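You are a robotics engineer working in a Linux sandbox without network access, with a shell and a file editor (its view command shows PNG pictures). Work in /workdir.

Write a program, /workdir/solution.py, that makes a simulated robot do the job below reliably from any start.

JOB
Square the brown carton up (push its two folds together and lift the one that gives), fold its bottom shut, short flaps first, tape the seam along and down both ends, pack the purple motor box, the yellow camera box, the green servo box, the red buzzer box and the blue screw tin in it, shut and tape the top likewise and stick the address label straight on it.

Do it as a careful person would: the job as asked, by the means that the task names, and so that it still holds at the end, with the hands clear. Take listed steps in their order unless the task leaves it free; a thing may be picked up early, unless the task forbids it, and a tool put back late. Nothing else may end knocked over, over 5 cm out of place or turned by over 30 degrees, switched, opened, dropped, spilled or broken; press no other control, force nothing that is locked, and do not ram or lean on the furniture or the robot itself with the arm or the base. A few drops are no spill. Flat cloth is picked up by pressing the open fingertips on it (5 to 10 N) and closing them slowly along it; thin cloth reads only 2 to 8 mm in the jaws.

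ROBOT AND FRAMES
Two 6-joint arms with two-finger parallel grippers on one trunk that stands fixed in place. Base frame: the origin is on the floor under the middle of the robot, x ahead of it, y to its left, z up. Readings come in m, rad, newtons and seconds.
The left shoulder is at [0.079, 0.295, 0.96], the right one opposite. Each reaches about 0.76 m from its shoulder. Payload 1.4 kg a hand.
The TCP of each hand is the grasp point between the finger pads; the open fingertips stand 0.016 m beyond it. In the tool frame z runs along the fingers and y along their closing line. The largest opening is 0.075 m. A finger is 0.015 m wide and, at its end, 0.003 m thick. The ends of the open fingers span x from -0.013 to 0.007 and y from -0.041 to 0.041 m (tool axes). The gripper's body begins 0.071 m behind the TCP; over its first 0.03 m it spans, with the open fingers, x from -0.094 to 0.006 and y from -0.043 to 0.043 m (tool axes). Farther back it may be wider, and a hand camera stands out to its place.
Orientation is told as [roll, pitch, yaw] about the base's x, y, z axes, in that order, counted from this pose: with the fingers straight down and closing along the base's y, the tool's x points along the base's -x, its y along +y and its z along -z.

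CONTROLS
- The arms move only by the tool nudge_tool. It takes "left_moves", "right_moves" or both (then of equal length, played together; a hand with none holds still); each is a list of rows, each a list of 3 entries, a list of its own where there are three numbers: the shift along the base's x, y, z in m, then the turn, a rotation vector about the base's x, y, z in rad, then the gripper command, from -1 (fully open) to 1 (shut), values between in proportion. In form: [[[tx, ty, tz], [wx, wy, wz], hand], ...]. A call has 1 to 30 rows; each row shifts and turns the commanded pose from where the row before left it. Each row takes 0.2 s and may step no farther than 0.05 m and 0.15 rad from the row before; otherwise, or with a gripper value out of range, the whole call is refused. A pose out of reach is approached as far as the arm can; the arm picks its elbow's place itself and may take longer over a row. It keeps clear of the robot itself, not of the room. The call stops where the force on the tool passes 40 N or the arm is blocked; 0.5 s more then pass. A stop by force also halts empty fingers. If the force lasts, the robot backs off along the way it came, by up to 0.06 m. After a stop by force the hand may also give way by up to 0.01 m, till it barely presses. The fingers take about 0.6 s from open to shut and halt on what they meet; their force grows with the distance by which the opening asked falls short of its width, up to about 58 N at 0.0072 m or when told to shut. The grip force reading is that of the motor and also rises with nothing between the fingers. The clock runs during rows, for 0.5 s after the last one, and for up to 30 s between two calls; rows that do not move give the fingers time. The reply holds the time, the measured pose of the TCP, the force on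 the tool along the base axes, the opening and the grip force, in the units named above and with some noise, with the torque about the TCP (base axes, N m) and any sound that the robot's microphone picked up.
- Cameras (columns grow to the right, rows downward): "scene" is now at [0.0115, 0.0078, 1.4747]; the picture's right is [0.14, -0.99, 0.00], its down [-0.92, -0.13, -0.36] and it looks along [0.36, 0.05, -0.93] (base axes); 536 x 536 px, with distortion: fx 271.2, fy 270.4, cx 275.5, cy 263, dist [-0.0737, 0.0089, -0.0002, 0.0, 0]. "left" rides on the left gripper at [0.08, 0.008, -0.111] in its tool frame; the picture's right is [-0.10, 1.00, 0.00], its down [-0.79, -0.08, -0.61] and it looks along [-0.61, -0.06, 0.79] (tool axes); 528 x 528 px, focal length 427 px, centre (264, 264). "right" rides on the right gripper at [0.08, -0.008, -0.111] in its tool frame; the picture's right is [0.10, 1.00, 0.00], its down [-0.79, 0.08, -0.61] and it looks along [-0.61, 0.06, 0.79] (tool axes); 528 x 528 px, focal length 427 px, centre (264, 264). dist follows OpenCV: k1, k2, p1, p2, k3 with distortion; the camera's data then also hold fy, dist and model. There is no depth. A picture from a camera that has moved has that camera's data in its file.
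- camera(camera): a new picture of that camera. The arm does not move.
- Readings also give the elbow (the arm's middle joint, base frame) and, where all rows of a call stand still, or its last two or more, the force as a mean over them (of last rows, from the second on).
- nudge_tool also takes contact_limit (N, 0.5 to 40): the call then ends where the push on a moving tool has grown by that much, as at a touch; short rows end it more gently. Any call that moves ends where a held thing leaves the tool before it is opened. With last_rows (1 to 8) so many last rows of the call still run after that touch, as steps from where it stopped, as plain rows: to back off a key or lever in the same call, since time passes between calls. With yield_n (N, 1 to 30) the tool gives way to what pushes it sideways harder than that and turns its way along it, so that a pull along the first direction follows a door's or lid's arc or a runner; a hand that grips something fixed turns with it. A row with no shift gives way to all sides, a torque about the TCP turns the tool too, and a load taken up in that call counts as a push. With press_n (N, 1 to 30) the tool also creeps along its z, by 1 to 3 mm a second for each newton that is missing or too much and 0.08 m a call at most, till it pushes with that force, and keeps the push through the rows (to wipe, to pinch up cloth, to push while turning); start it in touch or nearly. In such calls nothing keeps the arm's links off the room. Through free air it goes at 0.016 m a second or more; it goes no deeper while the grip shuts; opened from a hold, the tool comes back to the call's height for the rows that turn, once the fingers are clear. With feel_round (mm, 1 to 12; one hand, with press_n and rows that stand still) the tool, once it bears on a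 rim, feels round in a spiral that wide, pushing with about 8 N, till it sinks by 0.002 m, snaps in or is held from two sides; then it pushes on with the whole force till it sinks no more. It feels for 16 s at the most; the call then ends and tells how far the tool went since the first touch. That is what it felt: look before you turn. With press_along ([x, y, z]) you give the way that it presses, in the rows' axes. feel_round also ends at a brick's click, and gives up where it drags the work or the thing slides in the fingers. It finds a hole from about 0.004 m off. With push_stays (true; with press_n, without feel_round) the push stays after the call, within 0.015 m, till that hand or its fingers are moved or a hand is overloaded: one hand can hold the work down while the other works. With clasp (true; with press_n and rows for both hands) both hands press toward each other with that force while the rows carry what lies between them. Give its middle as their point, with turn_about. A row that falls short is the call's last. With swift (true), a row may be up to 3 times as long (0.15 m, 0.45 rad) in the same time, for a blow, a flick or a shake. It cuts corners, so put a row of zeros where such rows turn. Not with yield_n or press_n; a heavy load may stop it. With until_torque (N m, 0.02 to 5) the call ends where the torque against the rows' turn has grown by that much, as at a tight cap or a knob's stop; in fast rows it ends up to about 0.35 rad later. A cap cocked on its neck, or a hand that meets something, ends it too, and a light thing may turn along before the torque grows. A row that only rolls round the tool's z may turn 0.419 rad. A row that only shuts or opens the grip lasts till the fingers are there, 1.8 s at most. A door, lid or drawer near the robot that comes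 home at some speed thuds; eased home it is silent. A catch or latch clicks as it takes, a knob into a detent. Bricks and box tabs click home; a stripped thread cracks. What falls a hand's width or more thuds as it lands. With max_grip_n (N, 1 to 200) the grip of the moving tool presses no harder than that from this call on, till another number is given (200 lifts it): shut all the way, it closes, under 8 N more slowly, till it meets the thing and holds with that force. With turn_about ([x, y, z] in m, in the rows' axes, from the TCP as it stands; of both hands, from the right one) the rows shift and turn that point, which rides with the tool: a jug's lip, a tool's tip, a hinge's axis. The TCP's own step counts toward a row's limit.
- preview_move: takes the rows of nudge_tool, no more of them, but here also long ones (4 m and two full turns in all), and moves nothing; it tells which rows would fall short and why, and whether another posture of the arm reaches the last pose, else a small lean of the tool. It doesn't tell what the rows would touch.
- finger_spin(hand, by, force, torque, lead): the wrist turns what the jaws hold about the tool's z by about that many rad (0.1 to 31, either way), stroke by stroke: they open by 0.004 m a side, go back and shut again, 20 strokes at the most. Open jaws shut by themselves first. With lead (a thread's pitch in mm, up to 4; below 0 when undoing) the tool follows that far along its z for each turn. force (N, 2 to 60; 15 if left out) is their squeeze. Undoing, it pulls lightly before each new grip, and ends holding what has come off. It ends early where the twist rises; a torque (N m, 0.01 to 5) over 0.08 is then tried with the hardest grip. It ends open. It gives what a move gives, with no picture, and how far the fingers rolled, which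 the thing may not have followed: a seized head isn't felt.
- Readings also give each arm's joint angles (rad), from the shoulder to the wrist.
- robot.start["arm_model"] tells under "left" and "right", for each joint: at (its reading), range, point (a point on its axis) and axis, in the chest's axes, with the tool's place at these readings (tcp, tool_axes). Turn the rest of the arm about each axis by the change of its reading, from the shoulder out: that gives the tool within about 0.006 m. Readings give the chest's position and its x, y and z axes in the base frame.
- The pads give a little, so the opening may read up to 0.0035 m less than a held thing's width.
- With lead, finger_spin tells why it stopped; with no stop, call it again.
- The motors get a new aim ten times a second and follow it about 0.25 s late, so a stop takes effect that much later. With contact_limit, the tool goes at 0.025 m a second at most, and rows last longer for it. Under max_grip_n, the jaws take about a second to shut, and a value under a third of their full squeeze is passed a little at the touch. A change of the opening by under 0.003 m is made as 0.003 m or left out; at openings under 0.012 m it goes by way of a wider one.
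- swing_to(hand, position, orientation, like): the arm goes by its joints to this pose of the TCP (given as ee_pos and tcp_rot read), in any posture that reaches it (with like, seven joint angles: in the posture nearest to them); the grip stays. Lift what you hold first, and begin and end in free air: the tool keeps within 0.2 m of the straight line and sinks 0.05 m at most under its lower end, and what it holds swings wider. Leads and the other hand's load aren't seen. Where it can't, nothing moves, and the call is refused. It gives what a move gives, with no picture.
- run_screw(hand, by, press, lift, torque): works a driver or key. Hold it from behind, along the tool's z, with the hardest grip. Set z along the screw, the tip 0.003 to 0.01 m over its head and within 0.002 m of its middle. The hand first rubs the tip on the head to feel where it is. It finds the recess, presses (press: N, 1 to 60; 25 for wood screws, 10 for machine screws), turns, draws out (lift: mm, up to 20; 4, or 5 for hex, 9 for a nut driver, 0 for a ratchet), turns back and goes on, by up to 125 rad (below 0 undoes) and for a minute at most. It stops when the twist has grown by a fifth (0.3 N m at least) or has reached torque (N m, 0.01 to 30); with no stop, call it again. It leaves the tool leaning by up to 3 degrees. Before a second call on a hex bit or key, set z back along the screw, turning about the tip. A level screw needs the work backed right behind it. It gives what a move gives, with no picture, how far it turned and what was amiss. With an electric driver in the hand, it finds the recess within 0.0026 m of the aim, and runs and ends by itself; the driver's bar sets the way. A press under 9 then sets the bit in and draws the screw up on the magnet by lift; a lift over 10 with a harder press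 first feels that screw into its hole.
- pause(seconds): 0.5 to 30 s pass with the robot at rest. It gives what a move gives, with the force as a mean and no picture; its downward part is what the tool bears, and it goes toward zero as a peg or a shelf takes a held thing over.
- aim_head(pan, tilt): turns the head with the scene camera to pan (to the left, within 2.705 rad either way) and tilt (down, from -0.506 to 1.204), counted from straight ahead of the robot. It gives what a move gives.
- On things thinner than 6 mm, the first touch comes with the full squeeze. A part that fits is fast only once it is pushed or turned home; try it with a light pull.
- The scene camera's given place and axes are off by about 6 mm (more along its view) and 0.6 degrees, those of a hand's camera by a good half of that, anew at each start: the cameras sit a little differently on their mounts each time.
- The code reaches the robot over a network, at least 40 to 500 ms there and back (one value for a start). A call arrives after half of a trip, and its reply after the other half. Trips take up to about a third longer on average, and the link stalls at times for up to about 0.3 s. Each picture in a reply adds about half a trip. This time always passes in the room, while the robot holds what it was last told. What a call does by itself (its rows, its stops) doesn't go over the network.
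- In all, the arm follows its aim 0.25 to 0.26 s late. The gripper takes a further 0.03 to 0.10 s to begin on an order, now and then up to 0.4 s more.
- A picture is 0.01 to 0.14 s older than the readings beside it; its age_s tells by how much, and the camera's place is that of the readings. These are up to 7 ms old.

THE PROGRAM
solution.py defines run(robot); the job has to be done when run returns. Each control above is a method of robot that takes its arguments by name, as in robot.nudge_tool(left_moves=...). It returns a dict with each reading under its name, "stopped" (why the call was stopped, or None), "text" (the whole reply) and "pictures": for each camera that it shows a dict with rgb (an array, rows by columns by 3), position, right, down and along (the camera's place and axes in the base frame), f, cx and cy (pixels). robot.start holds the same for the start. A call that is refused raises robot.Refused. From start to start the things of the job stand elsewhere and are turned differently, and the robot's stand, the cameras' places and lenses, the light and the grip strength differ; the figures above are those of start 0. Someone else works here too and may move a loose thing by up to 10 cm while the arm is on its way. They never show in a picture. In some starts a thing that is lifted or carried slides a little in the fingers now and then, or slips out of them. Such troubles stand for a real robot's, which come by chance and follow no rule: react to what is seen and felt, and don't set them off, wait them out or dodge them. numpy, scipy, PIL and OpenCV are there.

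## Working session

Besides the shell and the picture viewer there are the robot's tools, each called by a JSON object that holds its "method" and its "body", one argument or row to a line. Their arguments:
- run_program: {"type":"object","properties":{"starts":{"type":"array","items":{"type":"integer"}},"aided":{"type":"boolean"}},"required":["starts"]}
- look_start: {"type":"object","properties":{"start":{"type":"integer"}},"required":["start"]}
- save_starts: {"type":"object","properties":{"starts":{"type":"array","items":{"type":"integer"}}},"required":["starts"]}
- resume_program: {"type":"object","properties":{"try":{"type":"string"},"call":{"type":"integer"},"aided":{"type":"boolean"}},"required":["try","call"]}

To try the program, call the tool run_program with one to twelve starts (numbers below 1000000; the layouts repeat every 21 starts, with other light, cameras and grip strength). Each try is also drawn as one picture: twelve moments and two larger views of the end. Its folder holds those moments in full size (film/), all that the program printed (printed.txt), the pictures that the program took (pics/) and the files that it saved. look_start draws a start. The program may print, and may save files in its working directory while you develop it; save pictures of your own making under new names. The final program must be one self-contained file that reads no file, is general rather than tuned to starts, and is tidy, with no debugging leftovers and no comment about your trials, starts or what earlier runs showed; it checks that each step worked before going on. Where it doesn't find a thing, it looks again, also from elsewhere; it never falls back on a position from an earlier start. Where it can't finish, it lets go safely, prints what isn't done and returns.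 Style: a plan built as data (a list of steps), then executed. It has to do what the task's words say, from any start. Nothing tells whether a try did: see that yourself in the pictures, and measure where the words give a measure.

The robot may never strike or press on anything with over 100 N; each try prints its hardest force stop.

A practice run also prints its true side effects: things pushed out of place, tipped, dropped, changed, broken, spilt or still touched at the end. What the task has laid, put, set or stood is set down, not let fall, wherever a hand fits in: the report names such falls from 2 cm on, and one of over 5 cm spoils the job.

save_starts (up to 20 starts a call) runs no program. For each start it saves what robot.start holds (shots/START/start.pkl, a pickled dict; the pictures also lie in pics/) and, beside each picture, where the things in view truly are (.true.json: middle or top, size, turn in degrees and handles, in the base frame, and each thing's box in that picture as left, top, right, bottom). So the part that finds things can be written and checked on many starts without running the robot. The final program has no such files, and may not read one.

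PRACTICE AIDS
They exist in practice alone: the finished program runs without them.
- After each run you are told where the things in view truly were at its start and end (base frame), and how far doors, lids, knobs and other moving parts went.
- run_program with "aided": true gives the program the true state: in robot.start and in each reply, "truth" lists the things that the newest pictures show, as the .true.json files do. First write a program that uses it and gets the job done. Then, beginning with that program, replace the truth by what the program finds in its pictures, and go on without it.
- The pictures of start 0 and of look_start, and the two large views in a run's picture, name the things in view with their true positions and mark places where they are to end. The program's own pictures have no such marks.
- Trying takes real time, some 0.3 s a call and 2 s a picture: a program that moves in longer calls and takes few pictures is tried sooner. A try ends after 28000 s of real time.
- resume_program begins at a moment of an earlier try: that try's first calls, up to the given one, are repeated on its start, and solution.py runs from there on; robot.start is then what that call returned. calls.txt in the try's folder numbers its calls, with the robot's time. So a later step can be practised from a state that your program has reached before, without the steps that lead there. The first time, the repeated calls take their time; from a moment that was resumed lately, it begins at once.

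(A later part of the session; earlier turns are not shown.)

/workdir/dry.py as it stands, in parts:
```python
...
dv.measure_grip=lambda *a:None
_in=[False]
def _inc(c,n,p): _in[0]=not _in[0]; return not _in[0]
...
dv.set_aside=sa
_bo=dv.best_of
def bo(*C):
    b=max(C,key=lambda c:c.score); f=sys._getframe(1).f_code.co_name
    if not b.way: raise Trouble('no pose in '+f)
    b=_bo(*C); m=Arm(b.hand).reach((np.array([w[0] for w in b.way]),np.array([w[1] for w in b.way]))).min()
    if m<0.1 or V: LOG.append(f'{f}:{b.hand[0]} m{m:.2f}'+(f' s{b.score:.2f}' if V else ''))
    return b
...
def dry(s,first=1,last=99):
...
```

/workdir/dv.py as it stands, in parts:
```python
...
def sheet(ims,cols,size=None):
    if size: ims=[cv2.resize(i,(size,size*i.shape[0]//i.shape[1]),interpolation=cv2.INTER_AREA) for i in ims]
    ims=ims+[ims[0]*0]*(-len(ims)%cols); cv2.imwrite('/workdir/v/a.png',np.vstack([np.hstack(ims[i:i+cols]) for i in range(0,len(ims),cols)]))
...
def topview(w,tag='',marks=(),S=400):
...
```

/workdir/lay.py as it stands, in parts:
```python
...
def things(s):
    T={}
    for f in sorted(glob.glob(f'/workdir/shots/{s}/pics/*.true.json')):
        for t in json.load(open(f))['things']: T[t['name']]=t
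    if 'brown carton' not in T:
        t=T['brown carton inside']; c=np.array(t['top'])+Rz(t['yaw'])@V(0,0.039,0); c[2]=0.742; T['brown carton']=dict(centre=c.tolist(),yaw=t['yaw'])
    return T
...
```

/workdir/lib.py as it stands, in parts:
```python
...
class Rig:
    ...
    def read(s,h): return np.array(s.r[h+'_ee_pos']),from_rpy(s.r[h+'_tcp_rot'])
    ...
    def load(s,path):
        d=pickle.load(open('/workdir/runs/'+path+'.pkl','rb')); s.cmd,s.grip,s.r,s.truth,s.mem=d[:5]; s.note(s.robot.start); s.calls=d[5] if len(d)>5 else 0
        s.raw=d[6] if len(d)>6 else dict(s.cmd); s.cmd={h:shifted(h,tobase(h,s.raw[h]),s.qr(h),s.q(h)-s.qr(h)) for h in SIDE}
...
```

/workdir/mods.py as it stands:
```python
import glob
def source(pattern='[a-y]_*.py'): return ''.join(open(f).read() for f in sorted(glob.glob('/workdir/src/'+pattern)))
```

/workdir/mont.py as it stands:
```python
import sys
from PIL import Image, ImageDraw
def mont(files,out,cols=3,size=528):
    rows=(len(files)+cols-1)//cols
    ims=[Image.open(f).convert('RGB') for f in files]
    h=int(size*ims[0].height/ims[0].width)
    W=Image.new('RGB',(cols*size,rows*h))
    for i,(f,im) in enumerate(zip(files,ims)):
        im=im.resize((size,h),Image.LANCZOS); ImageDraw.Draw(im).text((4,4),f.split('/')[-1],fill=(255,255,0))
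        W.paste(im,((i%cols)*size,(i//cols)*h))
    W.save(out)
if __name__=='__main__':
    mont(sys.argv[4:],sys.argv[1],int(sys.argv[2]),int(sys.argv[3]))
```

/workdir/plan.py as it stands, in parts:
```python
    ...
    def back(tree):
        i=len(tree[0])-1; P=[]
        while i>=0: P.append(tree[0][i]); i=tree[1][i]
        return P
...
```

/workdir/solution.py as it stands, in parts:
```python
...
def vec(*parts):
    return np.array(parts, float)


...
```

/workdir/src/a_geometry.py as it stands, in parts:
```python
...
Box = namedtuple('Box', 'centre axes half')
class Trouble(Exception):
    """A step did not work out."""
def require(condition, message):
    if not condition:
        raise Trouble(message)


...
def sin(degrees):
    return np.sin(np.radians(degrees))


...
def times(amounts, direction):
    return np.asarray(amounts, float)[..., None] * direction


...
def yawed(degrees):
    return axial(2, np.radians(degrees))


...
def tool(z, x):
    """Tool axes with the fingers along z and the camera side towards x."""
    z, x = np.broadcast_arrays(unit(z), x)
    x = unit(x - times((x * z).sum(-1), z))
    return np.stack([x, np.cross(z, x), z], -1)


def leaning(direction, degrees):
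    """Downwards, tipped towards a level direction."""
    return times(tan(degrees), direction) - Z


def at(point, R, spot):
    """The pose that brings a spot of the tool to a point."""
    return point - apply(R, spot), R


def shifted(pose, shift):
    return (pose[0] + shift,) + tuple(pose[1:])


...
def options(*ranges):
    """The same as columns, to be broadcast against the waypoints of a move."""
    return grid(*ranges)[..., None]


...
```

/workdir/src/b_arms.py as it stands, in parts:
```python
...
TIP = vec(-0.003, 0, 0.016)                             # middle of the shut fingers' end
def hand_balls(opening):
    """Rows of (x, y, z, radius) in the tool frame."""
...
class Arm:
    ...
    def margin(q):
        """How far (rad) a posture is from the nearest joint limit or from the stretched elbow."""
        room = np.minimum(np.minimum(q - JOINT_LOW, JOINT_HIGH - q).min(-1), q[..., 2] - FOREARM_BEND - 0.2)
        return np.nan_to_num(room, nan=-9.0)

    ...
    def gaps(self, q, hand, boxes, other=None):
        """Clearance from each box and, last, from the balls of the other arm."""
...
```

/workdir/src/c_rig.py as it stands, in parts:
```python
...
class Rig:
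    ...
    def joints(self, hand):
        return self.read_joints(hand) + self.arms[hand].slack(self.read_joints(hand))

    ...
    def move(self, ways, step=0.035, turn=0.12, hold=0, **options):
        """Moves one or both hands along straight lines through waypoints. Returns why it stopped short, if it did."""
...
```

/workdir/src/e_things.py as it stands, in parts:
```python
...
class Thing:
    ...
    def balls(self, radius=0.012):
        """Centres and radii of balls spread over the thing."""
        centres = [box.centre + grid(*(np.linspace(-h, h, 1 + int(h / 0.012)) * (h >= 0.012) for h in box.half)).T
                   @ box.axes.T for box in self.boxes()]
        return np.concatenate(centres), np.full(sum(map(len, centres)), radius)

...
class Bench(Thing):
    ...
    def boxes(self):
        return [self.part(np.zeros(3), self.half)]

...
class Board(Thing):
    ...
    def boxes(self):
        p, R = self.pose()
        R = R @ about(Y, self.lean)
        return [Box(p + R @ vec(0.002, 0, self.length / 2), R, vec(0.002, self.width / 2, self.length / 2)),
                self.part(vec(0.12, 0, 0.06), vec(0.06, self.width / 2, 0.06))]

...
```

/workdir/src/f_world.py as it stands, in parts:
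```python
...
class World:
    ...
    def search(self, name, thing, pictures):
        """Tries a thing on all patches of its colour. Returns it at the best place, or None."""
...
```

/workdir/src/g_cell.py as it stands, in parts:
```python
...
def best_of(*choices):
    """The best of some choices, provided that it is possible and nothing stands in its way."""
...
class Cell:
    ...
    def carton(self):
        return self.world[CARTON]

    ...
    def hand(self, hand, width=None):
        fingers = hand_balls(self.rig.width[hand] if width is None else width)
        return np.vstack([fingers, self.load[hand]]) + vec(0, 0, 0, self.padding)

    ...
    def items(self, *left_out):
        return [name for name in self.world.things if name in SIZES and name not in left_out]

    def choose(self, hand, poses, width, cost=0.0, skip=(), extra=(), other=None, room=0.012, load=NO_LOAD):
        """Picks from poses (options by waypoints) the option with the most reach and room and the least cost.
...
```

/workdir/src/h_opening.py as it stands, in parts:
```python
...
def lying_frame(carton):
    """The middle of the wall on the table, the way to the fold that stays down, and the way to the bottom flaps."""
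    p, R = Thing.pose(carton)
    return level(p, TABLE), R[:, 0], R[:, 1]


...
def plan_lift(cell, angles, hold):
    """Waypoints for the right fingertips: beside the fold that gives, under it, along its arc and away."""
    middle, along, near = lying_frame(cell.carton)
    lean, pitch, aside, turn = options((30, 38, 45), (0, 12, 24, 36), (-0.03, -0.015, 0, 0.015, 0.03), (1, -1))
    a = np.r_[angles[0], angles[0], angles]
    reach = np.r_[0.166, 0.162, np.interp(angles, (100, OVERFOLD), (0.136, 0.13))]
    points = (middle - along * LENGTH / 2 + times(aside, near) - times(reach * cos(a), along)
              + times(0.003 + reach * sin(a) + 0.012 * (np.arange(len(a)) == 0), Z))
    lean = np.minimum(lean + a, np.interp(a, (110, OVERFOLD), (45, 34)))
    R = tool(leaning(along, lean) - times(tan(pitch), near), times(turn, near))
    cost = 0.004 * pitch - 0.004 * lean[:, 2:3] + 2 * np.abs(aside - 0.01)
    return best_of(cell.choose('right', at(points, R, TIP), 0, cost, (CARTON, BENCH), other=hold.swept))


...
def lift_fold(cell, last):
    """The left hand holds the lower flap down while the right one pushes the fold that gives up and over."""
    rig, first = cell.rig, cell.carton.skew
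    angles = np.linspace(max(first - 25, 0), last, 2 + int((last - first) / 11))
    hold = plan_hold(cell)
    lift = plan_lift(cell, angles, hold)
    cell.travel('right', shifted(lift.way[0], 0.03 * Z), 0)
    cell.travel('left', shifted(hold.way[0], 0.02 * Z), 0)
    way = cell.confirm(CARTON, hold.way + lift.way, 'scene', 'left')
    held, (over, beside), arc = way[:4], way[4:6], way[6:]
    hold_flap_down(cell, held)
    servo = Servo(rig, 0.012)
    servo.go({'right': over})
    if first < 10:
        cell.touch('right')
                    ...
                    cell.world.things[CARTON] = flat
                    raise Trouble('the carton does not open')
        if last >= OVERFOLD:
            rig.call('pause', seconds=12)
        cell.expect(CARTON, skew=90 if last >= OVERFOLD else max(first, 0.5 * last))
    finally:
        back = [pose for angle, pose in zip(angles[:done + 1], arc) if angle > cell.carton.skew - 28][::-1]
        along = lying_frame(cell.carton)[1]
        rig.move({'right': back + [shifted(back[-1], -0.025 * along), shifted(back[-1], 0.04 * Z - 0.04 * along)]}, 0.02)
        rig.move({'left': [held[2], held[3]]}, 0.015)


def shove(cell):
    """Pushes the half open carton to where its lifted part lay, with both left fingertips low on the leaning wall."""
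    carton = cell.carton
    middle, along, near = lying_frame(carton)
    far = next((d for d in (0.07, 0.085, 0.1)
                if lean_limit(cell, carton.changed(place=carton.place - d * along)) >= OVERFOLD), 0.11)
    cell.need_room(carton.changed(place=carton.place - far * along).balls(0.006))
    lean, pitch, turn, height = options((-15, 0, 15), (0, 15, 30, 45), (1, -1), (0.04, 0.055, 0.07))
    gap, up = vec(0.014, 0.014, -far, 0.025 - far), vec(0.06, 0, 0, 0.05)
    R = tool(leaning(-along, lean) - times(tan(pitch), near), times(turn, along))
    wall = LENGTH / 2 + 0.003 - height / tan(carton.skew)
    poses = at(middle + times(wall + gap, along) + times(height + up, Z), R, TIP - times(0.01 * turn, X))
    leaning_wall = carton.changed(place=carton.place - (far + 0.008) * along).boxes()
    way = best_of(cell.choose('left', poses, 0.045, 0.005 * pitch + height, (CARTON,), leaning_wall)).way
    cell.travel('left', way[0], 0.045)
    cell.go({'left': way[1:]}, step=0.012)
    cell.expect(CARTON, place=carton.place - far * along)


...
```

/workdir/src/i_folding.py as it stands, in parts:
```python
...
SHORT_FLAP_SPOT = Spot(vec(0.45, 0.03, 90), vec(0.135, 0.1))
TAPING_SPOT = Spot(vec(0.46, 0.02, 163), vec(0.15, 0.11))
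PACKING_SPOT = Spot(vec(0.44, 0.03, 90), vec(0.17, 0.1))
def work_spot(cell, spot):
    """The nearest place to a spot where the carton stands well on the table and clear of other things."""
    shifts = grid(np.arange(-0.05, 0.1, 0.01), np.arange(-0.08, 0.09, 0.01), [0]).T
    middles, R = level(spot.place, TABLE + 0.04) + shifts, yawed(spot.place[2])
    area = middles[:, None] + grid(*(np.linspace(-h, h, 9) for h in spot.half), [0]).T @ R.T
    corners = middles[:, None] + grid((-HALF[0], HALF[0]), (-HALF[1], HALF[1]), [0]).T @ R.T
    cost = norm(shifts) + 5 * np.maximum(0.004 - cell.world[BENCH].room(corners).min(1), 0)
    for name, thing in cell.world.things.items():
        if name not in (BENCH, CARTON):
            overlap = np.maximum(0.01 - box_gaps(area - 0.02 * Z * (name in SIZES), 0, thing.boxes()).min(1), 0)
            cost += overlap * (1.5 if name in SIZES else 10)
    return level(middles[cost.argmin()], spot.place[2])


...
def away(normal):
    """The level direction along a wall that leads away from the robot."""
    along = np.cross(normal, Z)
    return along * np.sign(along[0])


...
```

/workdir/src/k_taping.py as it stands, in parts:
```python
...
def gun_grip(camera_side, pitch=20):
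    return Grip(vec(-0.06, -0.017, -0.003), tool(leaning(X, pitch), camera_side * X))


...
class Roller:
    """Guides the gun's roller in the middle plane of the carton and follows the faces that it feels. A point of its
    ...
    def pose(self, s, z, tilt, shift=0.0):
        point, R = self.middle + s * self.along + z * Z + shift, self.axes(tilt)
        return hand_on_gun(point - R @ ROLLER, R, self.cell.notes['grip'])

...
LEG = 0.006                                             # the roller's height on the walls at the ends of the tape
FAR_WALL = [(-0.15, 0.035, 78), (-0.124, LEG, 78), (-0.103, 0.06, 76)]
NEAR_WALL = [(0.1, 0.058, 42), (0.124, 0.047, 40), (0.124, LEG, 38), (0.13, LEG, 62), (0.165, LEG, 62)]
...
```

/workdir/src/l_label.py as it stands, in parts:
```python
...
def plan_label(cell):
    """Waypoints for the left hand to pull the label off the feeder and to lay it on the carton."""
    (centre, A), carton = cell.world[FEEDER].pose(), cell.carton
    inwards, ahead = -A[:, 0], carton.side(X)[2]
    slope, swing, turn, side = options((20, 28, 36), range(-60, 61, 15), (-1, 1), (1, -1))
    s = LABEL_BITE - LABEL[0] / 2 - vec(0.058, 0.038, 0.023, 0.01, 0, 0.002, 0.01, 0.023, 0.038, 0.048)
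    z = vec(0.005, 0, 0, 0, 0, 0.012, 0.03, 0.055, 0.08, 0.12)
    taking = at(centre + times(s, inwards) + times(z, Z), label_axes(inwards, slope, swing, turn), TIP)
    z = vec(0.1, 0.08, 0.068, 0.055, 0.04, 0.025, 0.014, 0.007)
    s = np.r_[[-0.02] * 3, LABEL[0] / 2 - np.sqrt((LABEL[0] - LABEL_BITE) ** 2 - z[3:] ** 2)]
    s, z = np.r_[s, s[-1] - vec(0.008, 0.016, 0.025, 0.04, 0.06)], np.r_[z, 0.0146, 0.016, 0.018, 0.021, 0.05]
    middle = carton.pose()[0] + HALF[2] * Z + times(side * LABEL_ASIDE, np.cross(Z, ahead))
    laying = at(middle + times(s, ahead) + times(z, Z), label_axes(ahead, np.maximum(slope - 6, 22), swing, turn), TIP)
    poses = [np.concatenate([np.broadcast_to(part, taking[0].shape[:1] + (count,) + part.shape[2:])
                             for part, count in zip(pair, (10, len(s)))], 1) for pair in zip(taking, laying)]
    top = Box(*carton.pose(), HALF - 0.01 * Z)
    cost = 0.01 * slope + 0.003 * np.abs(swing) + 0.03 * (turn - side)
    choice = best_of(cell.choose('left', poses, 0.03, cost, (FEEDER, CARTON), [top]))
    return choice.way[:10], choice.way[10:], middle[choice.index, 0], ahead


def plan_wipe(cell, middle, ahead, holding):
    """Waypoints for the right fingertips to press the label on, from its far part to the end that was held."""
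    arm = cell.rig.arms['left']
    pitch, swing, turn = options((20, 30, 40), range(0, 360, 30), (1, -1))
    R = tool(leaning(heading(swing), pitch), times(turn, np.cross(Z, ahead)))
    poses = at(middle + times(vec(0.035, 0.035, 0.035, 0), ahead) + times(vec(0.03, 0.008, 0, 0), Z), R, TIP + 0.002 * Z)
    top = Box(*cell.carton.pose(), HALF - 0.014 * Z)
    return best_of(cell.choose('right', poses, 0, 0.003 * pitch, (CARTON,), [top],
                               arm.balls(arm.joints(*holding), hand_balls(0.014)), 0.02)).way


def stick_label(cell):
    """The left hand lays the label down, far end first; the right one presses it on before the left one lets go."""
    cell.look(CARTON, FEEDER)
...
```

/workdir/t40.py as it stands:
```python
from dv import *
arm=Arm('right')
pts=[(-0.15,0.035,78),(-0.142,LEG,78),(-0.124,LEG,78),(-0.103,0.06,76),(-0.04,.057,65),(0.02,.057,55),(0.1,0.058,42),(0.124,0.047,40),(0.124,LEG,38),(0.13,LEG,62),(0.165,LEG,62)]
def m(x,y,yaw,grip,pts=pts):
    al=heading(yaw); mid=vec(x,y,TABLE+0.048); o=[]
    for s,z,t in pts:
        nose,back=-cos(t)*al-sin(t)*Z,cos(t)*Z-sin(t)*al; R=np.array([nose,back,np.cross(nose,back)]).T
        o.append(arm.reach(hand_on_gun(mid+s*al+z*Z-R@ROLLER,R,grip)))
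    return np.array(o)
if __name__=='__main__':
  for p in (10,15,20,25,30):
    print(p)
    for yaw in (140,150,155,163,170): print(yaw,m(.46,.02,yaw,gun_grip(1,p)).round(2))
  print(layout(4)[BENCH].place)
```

```bash
cd /workdir; cat > t41.py <<'E'
from dry import *
import dry as D
dv.print=lambda *a:None
ims,c=dry(4,1,7); print(c.carton.place, work_spot(c,TAPING_SPOT), c.world[BOARD].place, c.world[FEEDER].place)
sheet([topview(c.world,'',S=700)],1)
import t40
for x in (.44,.46,.48,.5,.52):
  for y in (-.04,0.02,.08): print(x,y,[t40.m(x,y,yaw,gun_grip(1,20)).min().round(2) for yaw in (135,140,150,155,163,170)])
E
python t41.py
```

```text
4 261s/3s [1] aside green 0.09
[  0.48   0.02 163.  ] [  0.48   0.02 163.  ] [0.7606 0.0038 7.3677] [   0.608    0.371 -204.   ]
0.44 -0.04 [np.float64(0.61), np.float64(0.67), np.float64(0.59), np.float64(0.46), np.float64(0.26), np.float64(0.11)]
0.44 0.02 [np.float64(0.59), np.float64(0.66), np.float64(0.8), np.float64(0.71), np.float64(0.49), np.float64(0.32)]
0.44 0.08 [np.float64(0.58), np.float64(0.65), np.float64(0.79), np.float64(0.83), np.float64(0.72), np.float64(0.51)]
0.46 -0.04 [np.float64(0.65), np.float64(0.72), np.float64(0.6), np.float64(0.47), np.float64(0.27), np.float64(0.12)]
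0.46 0.02 [np.float64(0.63), np.float64(0.7), np.float64(0.79), np.float64(0.71), np.float64(0.5), np.float64(0.33)]
0.46 0.08 [np.float64(0.62), np.float64(0.69), np.float64(0.84), np.float64(0.81), np.float64(0.58), np.float64(0.28)]
0.48 -0.04 [np.float64(0.7), np.float64(0.77), np.float64(0.61), np.float64(0.48), np.float64(0.28), np.float64(0.13)]
0.48 0.02 [np.float64(0.67), np.float64(0.74), np.float64(0.78), np.float64(0.71), np.float64(0.51), np.float64(0.24)]
0.48 0.08 [np.float64(0.66), np.float64(0.73), np.float64(0.8), np.float64(0.67), np.float64(0.38), np.float64(-9.0)]
0.5 -0.04 [np.float64(0.74), np.float64(0.82), np.float64(0.63), np.float64(0.49), np.float64(0.3), np.float64(-0.04)]
0.5 0.02 [np.float64(0.71), np.float64(0.79), np.float64(0.78), np.float64(0.66), np.float64(0.35), np.float64(-9.0)]
0.5 0.08 [np.float64(0.69), np.float64(0.76), np.float64(0.65), np.float64(0.49), np.float64(0.05), np.float64(-9.0)]
0.52 -0.04 [np.float64(0.79), np.float64(0.82), np.float64(0.65), np.float64(0.52), np.float64(0.18), np.float64(-9.0)]
0.52 0.02 [np.float64(0.75), np.float64(0.83), np.float64(0.64), np.float64(0.47), np.float64(-0.05), np.float64(-9.0)]
0.52 0.08 [np.float64(0.73), np.float64(0.77), np.float64(0.48), np.float64(0.25), np.float64(-9.0), np.float64(-9.0)]
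```

View /workdir/v/a.png

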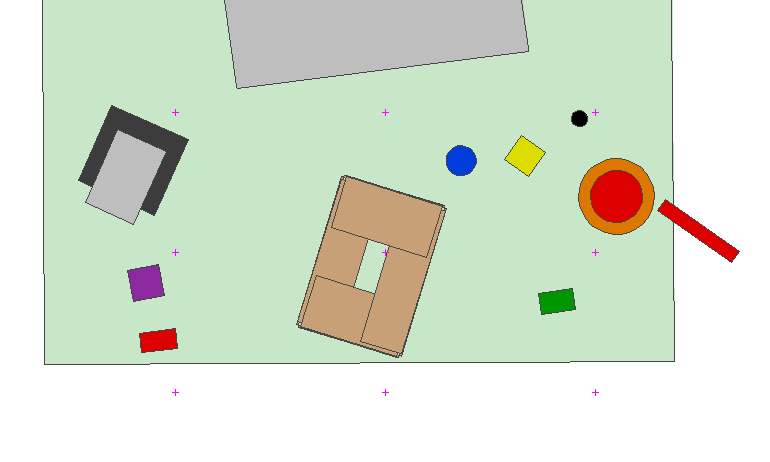

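```bash
cd /workdir; sed -i 's/def m(x,y,yaw,grip,pts=pts):/def m(x,y,yaw,grip,pts=pts,h=0.121):/; s/TABLE+0.048/TABLE+h/' t40.py; cat > t41.py <<'E'
from t40 import *
for x in (.42,.44,.46,.48,.5):
  for y in (-.04,0.02,.08): print(x,y,vec(*[m(x,y,yaw,gun_grip(1,20)).min() for yaw in (125,135,140,145,150,155,163,170)]).round(2))
print(m(.48,.02,163,gun_grip(1,20)).round(2))
E
python t41.py; grep -h "^\[" runs/07[12]_start4/printed.txt | head -5; grep -n "163" runs/06[4-7]_start4/solution.py | head
```

```text
0.42 -0.04 [0.45 0.56 0.62 0.68 0.73 0.61 0.44 0.32]
0.42 0.02 [0.44 0.55 0.61 0.68 0.75 0.82 0.64 0.46]
0.42 0.08 [-9.    0.55  0.61  0.68  0.75  0.76  0.54  0.25]
0.44 -0.04 [0.49 0.61 0.67 0.74 0.73 0.61 0.44 0.32]
0.44 0.02 [0.48 0.59 0.66 0.73 0.8  0.77 0.54 0.23]
0.44 0.08 [-9.    0.58  0.65  0.72  0.76  0.63  0.35 -9.  ]
0.46 -0.04 [ 0.53  0.65  0.72  0.79  0.73  0.61  0.44 -0.04]
0.46 0.02 [ 0.51  0.63  0.7   0.77  0.76  0.63  0.34 -9.  ]
0.46 0.08 [-9.    0.61  0.69  0.75  0.62  0.47  0.05 -9.  ]
0.48 -0.04 [ 0.57  0.7   0.77  0.83  0.7   0.55  0.18 -9.  ]
0.48 0.02 [ 0.55  0.67  0.74  0.75  0.62  0.46 -0.01 -9.  ]
0.48 0.08 [-9.    0.6   0.73  0.61  0.46  0.25 -9.   -9.  ]
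0.5 -0.04 [ 0.61  0.74  0.82  0.69  0.54  0.35 -9.   -9.  ]
0.5 0.02 [ 0.52  0.71  0.74  0.61  0.45  0.22 -9.   -9.  ]
0.5 0.08 [-9.    0.57  0.59  0.44  0.23 -9.   -9.   -9.  ]
[-0.01  0.4   0.56  0.48  1.    1.11  0.84  0.78  0.65  0.9   0.88]
[ 4.  -3.5 11.1] [ 1.0086  1.5872 -1.8628] c=[ 0.456 -0.013  0.861] yaw=162 up=-1.00 LW=87 LB=92 FB=90 BB=90
[ 0.8 -1.2  1.3] [-0.0177  0.0145 -0.0133]
[-3.7  1.8  8.6] [-0.0042  0.0063 -0.0035]
```

```bash
cd /workdir; sed -i 's/TAPING_SPOT = Spot(vec(0.46, 0.02, 163)/TAPING_SPOT = Spot(vec(0.45, 0.0, 158)/; s/np.maximum(0.004 - cell.world\[BENCH\].room(corners).min(1), 0)/np.maximum(-0.004 - cell.world[BENCH].room(corners).min(1), 0)/' src/i_folding.py; sed -i 's/FAR_WALL = \[(-0.15, 0.035, 78)/FAR_WALL = [(-0.147, 0.015, 78)/' src/k_taping.py; time python dry.py
```

```text
0 396s/7s [1] aside green 0.12 [2] aside yellow 0.13 [8] <the roller has lost the carton> FAIL @tape_seam:2303/run_tape:2262/go:2199/require:33
1 337s/4s [8] <the roller has lost the carton> FAIL @tape_seam:2303/run_tape:2262/go:2199/require:33
2 373s/6s [1] aside yellow 0.11 [8] <the roller has lost the carton> FAIL @tape_seam:2303/run_tape:2262/go:2199/require:33
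3 75s/1s [1] aside yellow 0.13, <no pose in shove> FAIL @square_up:1490/shove:1476/bo:46
4 301s/3s [1] aside green 0.09 [8] <the roller has lost the carton> FAIL @tape_seam:2303/run_tape:2262/go:2199/require:33
5 84s/1s [1] aside blue 0.06, <no pose in plan_lift> FAIL @square_up:1492/lift_fold:1429/plan_lift:1407/bo:46
6 351s/5s [8] <the roller has lost the carton> FAIL @tape_seam:2303/run_tape:2262/go:2199/require:33
7 53s/1s [1] <no pose in shove> FAIL @square_up:1490/shove:1476/bo:46
8 350s/5s [8] <the roller has lost the carton> FAIL @tape_seam:2303/run_tape:2262/go:2199/require:33
9 44s/0s [1] <DRY out of reach right> LOW -9.00 FAIL @square_up:1492/lift_fold:1459/move:487/call:402
10 350s/5s [8] <the roller has lost the carton> FAIL @tape_seam:2303/run_tape:2262/go:2199/require:33
11 4s/0s [1] <no pose in plan_lift> FAIL @square_up:1492/lift_fold:1429/plan_lift:1407/bo:46
12 350s/5s [8] <the roller has lost the carton> FAIL @tape_seam:2303/run_tape:2262/go:2199/require:33
14 65s/1s [1] <no pose in plan_lift> FAIL @square_up:1492/lift_fold:1429/plan_lift:1407/bo:46
15 376s/6s [1] aside yellow 0.09 [8] <the roller has lost the carton> FAIL @tape_seam:2303/run_tape:2262/go:2199/require:33
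16 317s/4s [1] aside blue 0.15 [8] <the roller has lost the carton> FAIL @tape_seam:2303/run_tape:2262/go:2199/require:33
17 373s/6s [1] aside yellow 0.08 [8] <the roller has lost the carton> FAIL @tape_seam:2303/run_tape:2262/go:2199/require:33
18 350s/6s [8] <the roller has lost the carton> FAIL @tape_seam:2303/run_tape:2262/go:2199/require:33
19 4s/0s [1] <no pose in plan_hold> FAIL @square_up:1492/lift_fold:1428/plan_hold:1393/bo:46
20 370s/5s [1] aside yellow 0.06 [8] <the roller has lost the carton> FAIL @tape_seam:2303/run_tape:2262/go:2199/require:33
real	1m11.700s
user	1m9.130s
sys	0m2.771s
```

View /workdir/v/a.png

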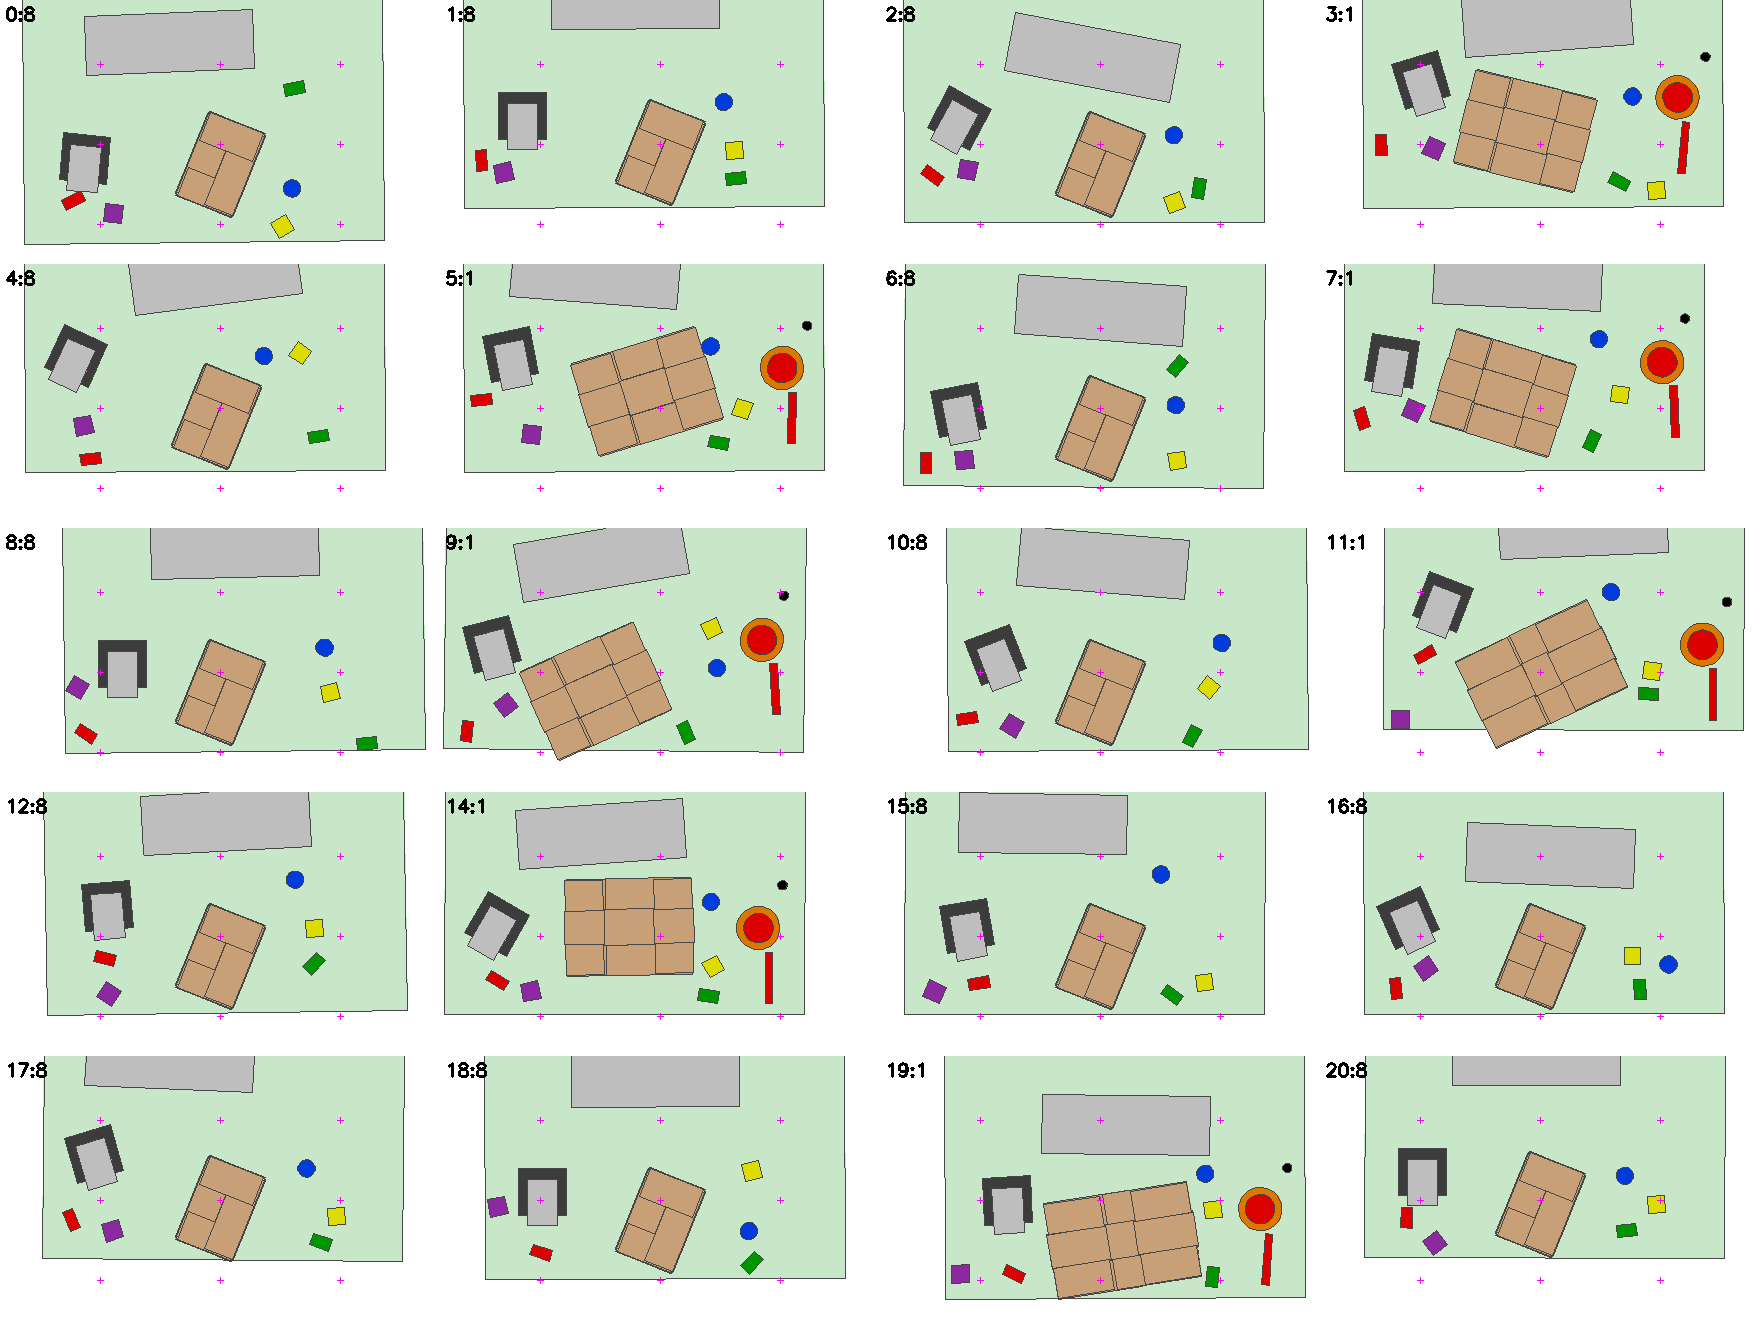

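```bash
cd /workdir; python - <<'E'
s=open('dry.py').read()
s=s.replace("_bo=dv.best_of","""_ch=Cell.choose
def ch(s,hand,poses,width,cost=0.0,skip=(),extra=(),other=None,room=0.012,load=NO_LOAD):
    global WHY
    r=_ch(s,hand,poses,width,cost,skip,extra,other,room,load)
    if not r.way:
        arm=s.rig.arms[hand]; p,R=poses[0],np.broadcast_to(poses[1],poses[0].shape+(3,)); q=arm.joints(p,R); M=arm.margin(q); m=M.min(1); ok=m>0.03; i=m.argmax()
        WHY=f'{hand} m{m.max():.2f}@{M[i].argmin()}/{M.shape[1]} q{q[i,M[i].argmin()].round(2)} n{ok.sum()}/{len(ok)}'
        if ok.any():
            names=['plate','trunk']+[n for n,t in s.world.things.items() if n not in tuple(skip)+tuple(SIZES) for b in t.boxes()]+['extra']*len(extra)+['arm']
            G=arm.gaps(q[ok],np.vstack([s.hand(hand,width),load]),s.world.boxes(*skip,*SIZES)+list(extra),other); i=G.min((1,2)).argmax(); w,k=np.unravel_index(G[i].argmin(),G[i].shape); WHY+=f' gap {G[i].min():.3f} {names[k]}@{w}'
    return r
Cell.choose=ch
_bo=dv.best_of""").replace("raise Trouble('no pose in '+f)","raise Trouble('no pose in '+f+' '+WHY)")
s=s.replace("_in=[False]","""Roller.felt=lambda s,n:0
_rg=Roller.go
def rg(s,*a,**k): m=s.middle; a=list(a); a[4:5]=[min(x,0.01) for x in a[4:5]]; _rg(s,*a,**k); s.middle=m
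Roller.go=rg
_in=[False]""",1)
open('dry.py','w').write(s)
E
python dry.py 3 7 5 11 14 19 9 4 1
```

```text
3 75s/1s [1] aside yellow 0.13, <no pose in shove left m0.68@0/4 q[ 0.45  0.64  1.53  0.5   1.9  -1.38] n54/72 gap 0.000 extra@2> FAIL @square_up:1490/shove:1476/bo:62
7 53s/1s [1] <no pose in shove left m0.68@2/4 q[0.09 0.81 1.66 0.21 1.24 1.38] n54/72 gap 0.000 extra@2> FAIL @square_up:1490/shove:1476/bo:62
5 84s/1s [1] aside blue 0.06, <no pose in plan_lift right m0.69@0/12 q[-0.03  1.03  1.13  0.63  0.73  0.03] n12/120 gap -0.015 arm@10> FAIL @square_up:1492/lift_fold:1429/plan_lift:1407/bo:62
11 4s/0s [1] <no pose in plan_lift right m0.67@4/15 q[ 0.02  1.06  1.14  0.69  0.71 -0.1 ] n17/120 gap -0.007 arm@14> FAIL @square_up:1492/lift_fold:1429/plan_lift:1407/bo:62
14 65s/1s [1] <no pose in plan_lift right m0.90@0/11 q[ 0.09  0.58  1.98 -0.09  0.94  0.5 ] n36/120 gap -0.002 arm@10> FAIL @square_up:1492/lift_fold:1429/plan_lift:1407/bo:62
19 4s/0s [1] <no pose in plan_hold left m0.95@3/4 q[ 1.31  0.64  1.86  0.58  2.09 -0.12] n8/16 gap -0.025 plate@1> FAIL @square_up:1492/lift_fold:1428/plan_hold:1393/bo:62
9 44s/0s [1] <DRY out of reach right> LOW -9.00 FAIL @square_up:1492/lift_fold:1459/move:487/call:402
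4 881s/11s [1] aside green 0.09 [15] aside yellow 0.15 [21] <no pose in plan_label left m0.39@22/23 q[ 0.39  0.17  2.67 -0.74  1.31  1.57] n47/108 gap -0.000 extra@17> FAIL @stick_label:2362/plan_label:2343/bo:62
1 900s/11s [21] <no pose in plan_label left m0.52@22/23 q[ 1.03  0.46  2.15 -0.07  2.59 -0.96] n64/108 gap -0.000 extra@17> FAIL @stick_label:2362/plan_label:2343/bo:62
```

```bash
cd /workdir; python - <<'E'
import re
def sub(f,a,b):
    s=open('src/'+f).read(); assert s.count(a)==1,(f,a,s.count(a)); open('src/'+f,'w').write(s.replace(a,b))
open('ed.py','w').write('''import glob
def sub(f,a,b,n=1):
    f=glob.glob('/workdir/src/'+f+'*')[0]; s=open(f).read(); assert s.count(a)==n,(f,a[:60],s.count(a)); open(f,'w').write(s.replace(a,b))
def setdef(f,name,new):
    """replace a top-level def/class"""
    import re
    f=glob.glob('/workdir/src/'+f+'*')[0]; s=open(f).read(); m=re.search(r'^(def|class) '+name+r'\\b.*?(?=^\\S|\\Z)',s,re.S|re.M); assert m,name
    tail=m.group(0)[len(m.group(0).rstrip('\\n')):]; open(f,'w').write(s[:m.start()]+new.strip('\\n')+tail+s[m.end():])
''')
from ed import *
setdef('h','plan_hold','''
def plan_hold(cell, swings):
    """Waypoints for the left fingertips: over the flap on the table, on it, and away. While the carton is flat they
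    feel the upper layer first and then come to rest on the narrow ledge by which the lower flap juts out."""
    carton = cell.carton
    middle, along, near = lying_frame(carton)
    pitch, swing, turn = options((25, 30, 35, 40, 45), swings, (1, -1))
    out, up = vec(0.1, 0.136, 0.1165, 0.14), vec(0.018, 0.007, 0.007, 0.04)
    if carton.skew > 10:
        out, up = vec(0.13, 0.115, 0.105, 0.14), vec(0.03, 0.014, 0.005, 0.04)
    R = yawed(-swing) @ tool(leaning(-near, pitch), times(turn, along))
    points = middle - 0.01 * along + times(out + 0.008 * sin(swing), near) + times(up, Z)
    return cell.choose('left', at(points, R, TIP), 0, 0.01 * np.abs(pitch - 35) + 0.005 * swing, (CARTON, BENCH))
''')
sub('h','''    return best_of(cell.choose('right', at(points, R, TIP), 0, cost, (CARTON, BENCH), other=hold.swept))
''','''    arm = cell.rig.arms['left']
    return cell.choose('right', at(points, R, TIP), 0, cost, (CARTON, BENCH),
                       other=arm.balls(arm.joints(*hold.way[2]), hand_balls(0)))


def plan_opening(cell, angles):
    holds = [hold for swing in (0, 20, 40) if (hold := plan_hold(cell, [swing])).way]
    require(holds, 'the left hand cannot get at the carton')
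    pairs = [(hold, plan_lift(cell, angles, hold)) for hold in holds]
    return map(best_of, max(pairs, key=lambda pair: pair[0].score + pair[1].score))
''')
sub('h','''    hold = plan_hold(cell)
    lift = plan_lift(cell, angles, hold)
''','''    hold, lift = plan_opening(cell, angles)
''')
sub('h','''        rig.move({'right': back + [shifted(back[-1], -0.025 * along), shifted(back[-1], 0.04 * Z - 0.04 * along)]}, 0.02)
''','''        off = shifted(back[-1], -0.018 * along)
        rig.move({'right': back + [off, shifted(off, -0.05 * off[1][:, 2])]}, 0.02)
''')
sub('h','(far + 0.008) * along','(far + 0.014) * along')
sub('l','top = Box(*carton.pose(), HALF - 0.01 * Z)','top = Box(*carton.pose(), HALF - 0.024 * Z)')
E
time python dry.py
```

```text
0 578s/12s [2] aside yellow 0.13 [13] <there is no place for the red buzzer box> FAIL @pack:1980/sa:45/set_aside:1929
1 983s/12s 
2 1015s/14s [1] aside yellow 0.11
3 1001s/13s [1] aside yellow 0.13
4 945s/13s [15] aside yellow 0.15
5 630s/9s [1] aside blue 0.06 [15] <no pose in plan_descent right m0.30@2/6 q[ 0.75  1.05  0.74  1.13  1.5  -0.82] n10/24 gap 0.000 extra@5> FAIL @pack:1984/plan_descent:1957/bo:62
6 992s/15s 
7 1004s/13s [10] aside green 0.07 [16] pack:l m0.09
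8 988s/13s 
9 1041s/14s [2] aside green 0.11 [6] aside blue 0.10
10 990s/14s 
11 939s/12s 
12 985s/14s 
14 601s/11s [10] aside yellow 0.09 [14] <there is no place for the green servo box> FAIL @pack:1980/sa:45/set_aside:1929
15 1011s/16s [1] aside yellow 0.09
16 963s/14s [1] aside blue 0.15
17 1008s/15s [1] aside yellow 0.08
18 991s/14s 
19 4s/0s [1] <the left hand cannot get at the carton> FAIL @square_up:1501/lift_fold:1437/plan_opening:1414/require:33
20 1032s/15s [1] aside yellow 0.06 [13] aside red 0.02
real	4m14.825s
user	4m12.513s
sys	0m2.464s
```

```bash
cd /workdir; grep -n "def state" -A22 lib.py; grep -n "def save\|def load\|def checkpoint\|pickle" lib.py prim.py | head; grep -n "^def st\b\|^def st(" -A6 prim.py; tail -3 runs/084_start4/calls.txt | cut -c1-200; cat last.sh; python - <<'E'
import pickle
D=pickle.load(open('/workdir/runs/085_start1/cal.pkl','rb'))
for t in D[0][3]: print(t)
E
```

```text
204:def state(g,cam='scene'):
205-    g.look(cam); T=g.r['truth']; f=carton_true(T)
206-    s=' '.join(f"{''.join(w[0] for w in t['name'][13:].split()[:2]).upper()}={t['now']:.0f}" for t in sorted(T,key=lambda t:t['name'][-9:]) if 'now' in t)
207-    if f is None: return s
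208-    g.mem['carton']=f
209-    return f"c={f[0].round(3)} ex={f[1][:,0].round(2)} ez={f[1][:,2].round(2)} "+s
lib.py:1:import numpy as np, cv2, pickle, json
lib.py:84:def load_cam(path):
lib.py:109:    def save(s,name):
lib.py:110:        pickle.dump((s.cmd,s.grip,s.r,s.truth,s.mem,s.calls,s.raw),open(name+'.pkl','wb')); print('CHECKPOINT',name,'call',s.calls,'clock',s.r['clock'])
lib.py:111:    def load(s,path):
lib.py:112:        d=pickle.load(open('/workdir/runs/'+path+'.pkl','rb')); s.cmd,s.grip,s.r,s.truth,s.mem=d[:5]; s.note(s.robot.start); s.calls=d[5] if len(d)>5 else 0
prim.py:130:def loaded(g,w,F=np.zeros(3)):
4:def st(g,keys=('LW','LB','RB','FB','BB')):
5-    s=state(g); c,R=g.mem['carton']; return f"c={c.round(3)} yaw={np.degrees(np.arctan2(R[1,0],R[0,0])):.0f} up={R[2,2]:.2f} "+' '.join(w for w in s.split() if w[:2] in keys)
6-def box(g):
7-    c,R=g.mem['carton']; return c,flat(R[:,0])
8-def side(b,n):
9-    """hinge centre, outward normal, half depth for the side whose normal is nearest to n"""
10-    c,ex=b; ey=np.cross(Z,ex); k=np.argmax([n@v for v in (ex,-ex,ey,-ey)]); n=(ex,-ex,ey,-ey)[k]
541 723.3 s nudge_tool
542 723.4 s camera
543 723.5 s camera
#!/bin/bash
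# last.sh cols size glob... : montage of pictures of the newest run
d=$(ls -d runs/* | tail -1); c=$1; s=$2; shift 2; f=""
for g in "$@"; do f="$f $(ls $d/pics/$g.png | grep -v /000_)"; done
python3 mont.py v/a.png $c $s $f; echo $d
{'name': 'brown carton', 'centre': [0.515, 0.135, 0.742], 'size': [0.22, 0.091, 0.004], 'yaw': -90.0, 'tilt': 0, 'foot_top_z': [0.74, 0.743]}
{'name': 'purple motor box', 'centre': [0.43, 0.392, 0.764], 'size': [0.045, 0.045, 0.048], 'yaw': 102.0, 'tilt': 0, 'foot_top_z': [0.74, 0.788]}
{'name': 'brown carton inside', 'top': [0.475, 0.135, 0.818], 'size': [0.208, 0.138], 'yaw': -90.0}
{'name': 'yellow camera box', 'centre': [0.485, -0.185, 0.758], 'size': [0.042, 0.042, 0.036], 'yaw': -88.0, 'tilt': 0, 'foot_top_z': [0.74, 0.776]}
{'name': 'green servo box', 'centre': [0.415, -0.188, 0.757], 'size': [0.05, 0.03, 0.034], 'yaw': -86.0, 'tilt': 0, 'foot_top_z': [0.74, 0.774]}
{'name': 'red buzzer box', 'centre': [0.46, 0.448, 0.753], 'size': [0.052, 0.028, 0.026], 'yaw': 3.0, 'tilt': 0, 'foot_top_z': [0.74, 0.766]}
{'name': 'blue screw tin', 'centre': [0.606, -0.158, 0.756], 'size': [0.044, 0.044, 0.032], 'yaw': -83.0, 'tilt': 0, 'foot_top_z': [0.74, 0.772]}
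{'name': 'address label', 'centre': [0.545, 0.345, 0.815], 'size': [0.076, 0.114, 0.0], 'yaw': -90.0, 'tilt': 0, 'foot_top_z': [0.814, 0.816]}
{'name': 'label feeder', 'centre': [0.571, 0.345, 0.777], 'size': [0.12, 0.118, 0.075], 'yaw': -90.0, 'tilt': 0, 'foot_top_z': [0.74, 0.815]}
{'name': 'red tape gun', 'centre': [0.564, -0.301, 0.769], 'size': [0.307, 0.125, 0.058], 'yaw': 2.0, 'tilt': 0, 'foot_top_z': [0.74, 0.798], 'handles': [[0.471, -0.322, 0.769]]}
{'name': 'brown carton left bottom flap', 'centre': [0.435, 0.17, 0.748], 'handles': [[0.405, 0.146, 0.749]], 'moves': 'turns', 'axis': [0.0, -1.0, 0.03], 'pivot': [0.473, 0.17, 0.748], 'now': 0.0, 'shut_open': [90.0, 0.0]}
{'name': 'brown carton front bottom flap', 'centre': [0.431, 0.135, 0.742], 'handles': [[0.401, 0.171, 0.742]], 'moves': 'turns', 'axis': [0.0, 1.0, 0.0], 'pivot': [0.469, 0.135, 0.742], 'now': 0.0, 'shut_open': [90.0, 0.0]}
{'name': 'brown carton left wall', 'centre': [0.515, 0.17, 0.748], 'moves': 'turns', 'axis': [-1.0, 0.0, 0.0], 'pivot': [0.515, 0.095, 0.749], 'now': 2.0, 'shut_open': [90.0, 0.0]}
```

```bash
cd /workdir; grep -n "def carton_true" -A16 lib.py; sed -n 112,135p lib.py | cut -c1-220; head -3 runs/084_start4/calls.txt; ls runs/084_start4 runs/084_start4/film
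```

```text
190:def carton_true(T):
191-    """carton frame (x to left wall, y front->back, z bottom->top) from truth list"""
192-    A=[];B=[]; W={'front':(-Y*0.0765,X),'back':(Y*0.0765,-X),'left':(X*0.112,Y),'right':(-X*0.112,-Y)}
193-    for t in T:
194-        n=t['name'].split()
195-        if n[0]!='brown' or len(n)<4 or n[2] not in W: continue
196-        c,ax=W[n[2]]
197-        if n[3]=='wall': a=c; b=t['centre']; ax=-Z
198-        else:
199-            s=-1 if n[3]=='bottom' else 1; a=c+Z*s*(0.045 if n[2] in('front','back') else 0.042); b=t['pivot']; ax=-s*ax
200-        for k in (-0.06,0.06): A.append(a+k*ax); B.append(np.array(b)+k*np.array(t['axis']))
201-    if len(A)<4: return None
202-    A=np.array(A);B=np.array(B); R=Rot.align_vectors(B-B.mean(0),A-A.mean(0))[0].as_matrix()
203-    return B.mean(0)-R@A.mean(0),R
204-def state(g,cam='scene'):
205-    g.look(cam); T=g.r['truth']; f=carton_true(T)
206-    s=' '.join(f"{''.join(w[0] for w in t['name'][13:].split()[:2]).upper()}={t['now']:.0f}" for t in sorted(T,key=lambda t:t['name'][-9:]) if 'now' in t)
        d=pickle.load(open('/workdir/runs/'+path+'.pkl','rb')); s.cmd,s.grip,s.r,s.truth,s.mem=d[:5]; s.note(s.robot.start); s.calls=d[5] if len(d)>5 else 0
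        s.raw=d[6] if len(d)>6 else dict(s.cmd); s.cmd={h:shifted(h,tobase(h,s.raw[h]),s.qr(h),s.q(h)-s.qr(h)) for h in SIDE}
    def swing(s,h,p,R):
        s.note(s.robot.swing_to(hand=h,position=[float(a) for a in p],orientation=to_rpy(R))); s.cmd[h]=(np.array(p,float),R)
    def move(s,left=None,right=None,step=0.036,turn=0.12,hold=0,**kw):
        """each hand: waypoint (p,R[,grip]) or list of them"""
        way={h:(w if isinstance(w,list) else [w]) for h,w in (('left',left),('right',right)) if w is not None}
        n=max(len(w) for w in way.values()); cur={h:s.cmd[h]+(s.grip[h],) for h in way}; track={h:[] for h in way}
        for i in range(n):
            seg={}
            for h,w in way.items():
                t=w[min(i,len(w)-1)]; p,R,g=cur[h]
                t=(p if t[0] is None else np.array(t[0],float),R if t[1] is None else t[1],t[2] if len(t)>2 else g)
                seg[h]=(t[0]-p,logr(t[1]@R.T),t[2]); 
            k=max(1,*[int(np.ceil(max(np.linalg.norm(d)/step,np.linalg.norm(w)/turn)-1e-6)) for d,w,g in seg.values()])
            for h,(d,w,g) in seg.items():
                for j in range(k): cur[h]=(cur[h][0]+d/k,rv(w/k)@cur[h][1],g); track[h].append(cur[h])
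        rows={h:[] for h in way}; raws={h:[] for h in way}
        for h in way:
            track[h]+=[cur[h]]*hold; p,R=s.raw[h]; last=s.cmd[h]
            for t in track[h]:
                p1,R1=(p,R) if np.allclose(t[0],last[0],atol=1e-7) and np.allclose(t[1],last[1],atol=1e-7) else s.toraw(h,t); last=t
                rows[h].append([(p1-p).tolist(),(logr(R1@R.T).round(9)).tolist(),float(t[2])]); p,R=p1,R1; raws[h].append((p,R))
        N=len(next(iter(rows.values())))
1 1.2 s aim_head
2 3.8 s nudge_tool
3 5.0 s swing_to
runs/084_start4:
b.pkl
c.pkl
calls.txt
d.pkl
film
film.png
pics
printed.txt
solution.py

runs/084_start4/film:
00_688s.png
01_688s.png
02_700s.png
03_700s.png
04_700s.png
05_700s.png
06_723s.png
07_723s.png
08_723s.png
09_723s.png
10_724s.png
11_724s.png
```

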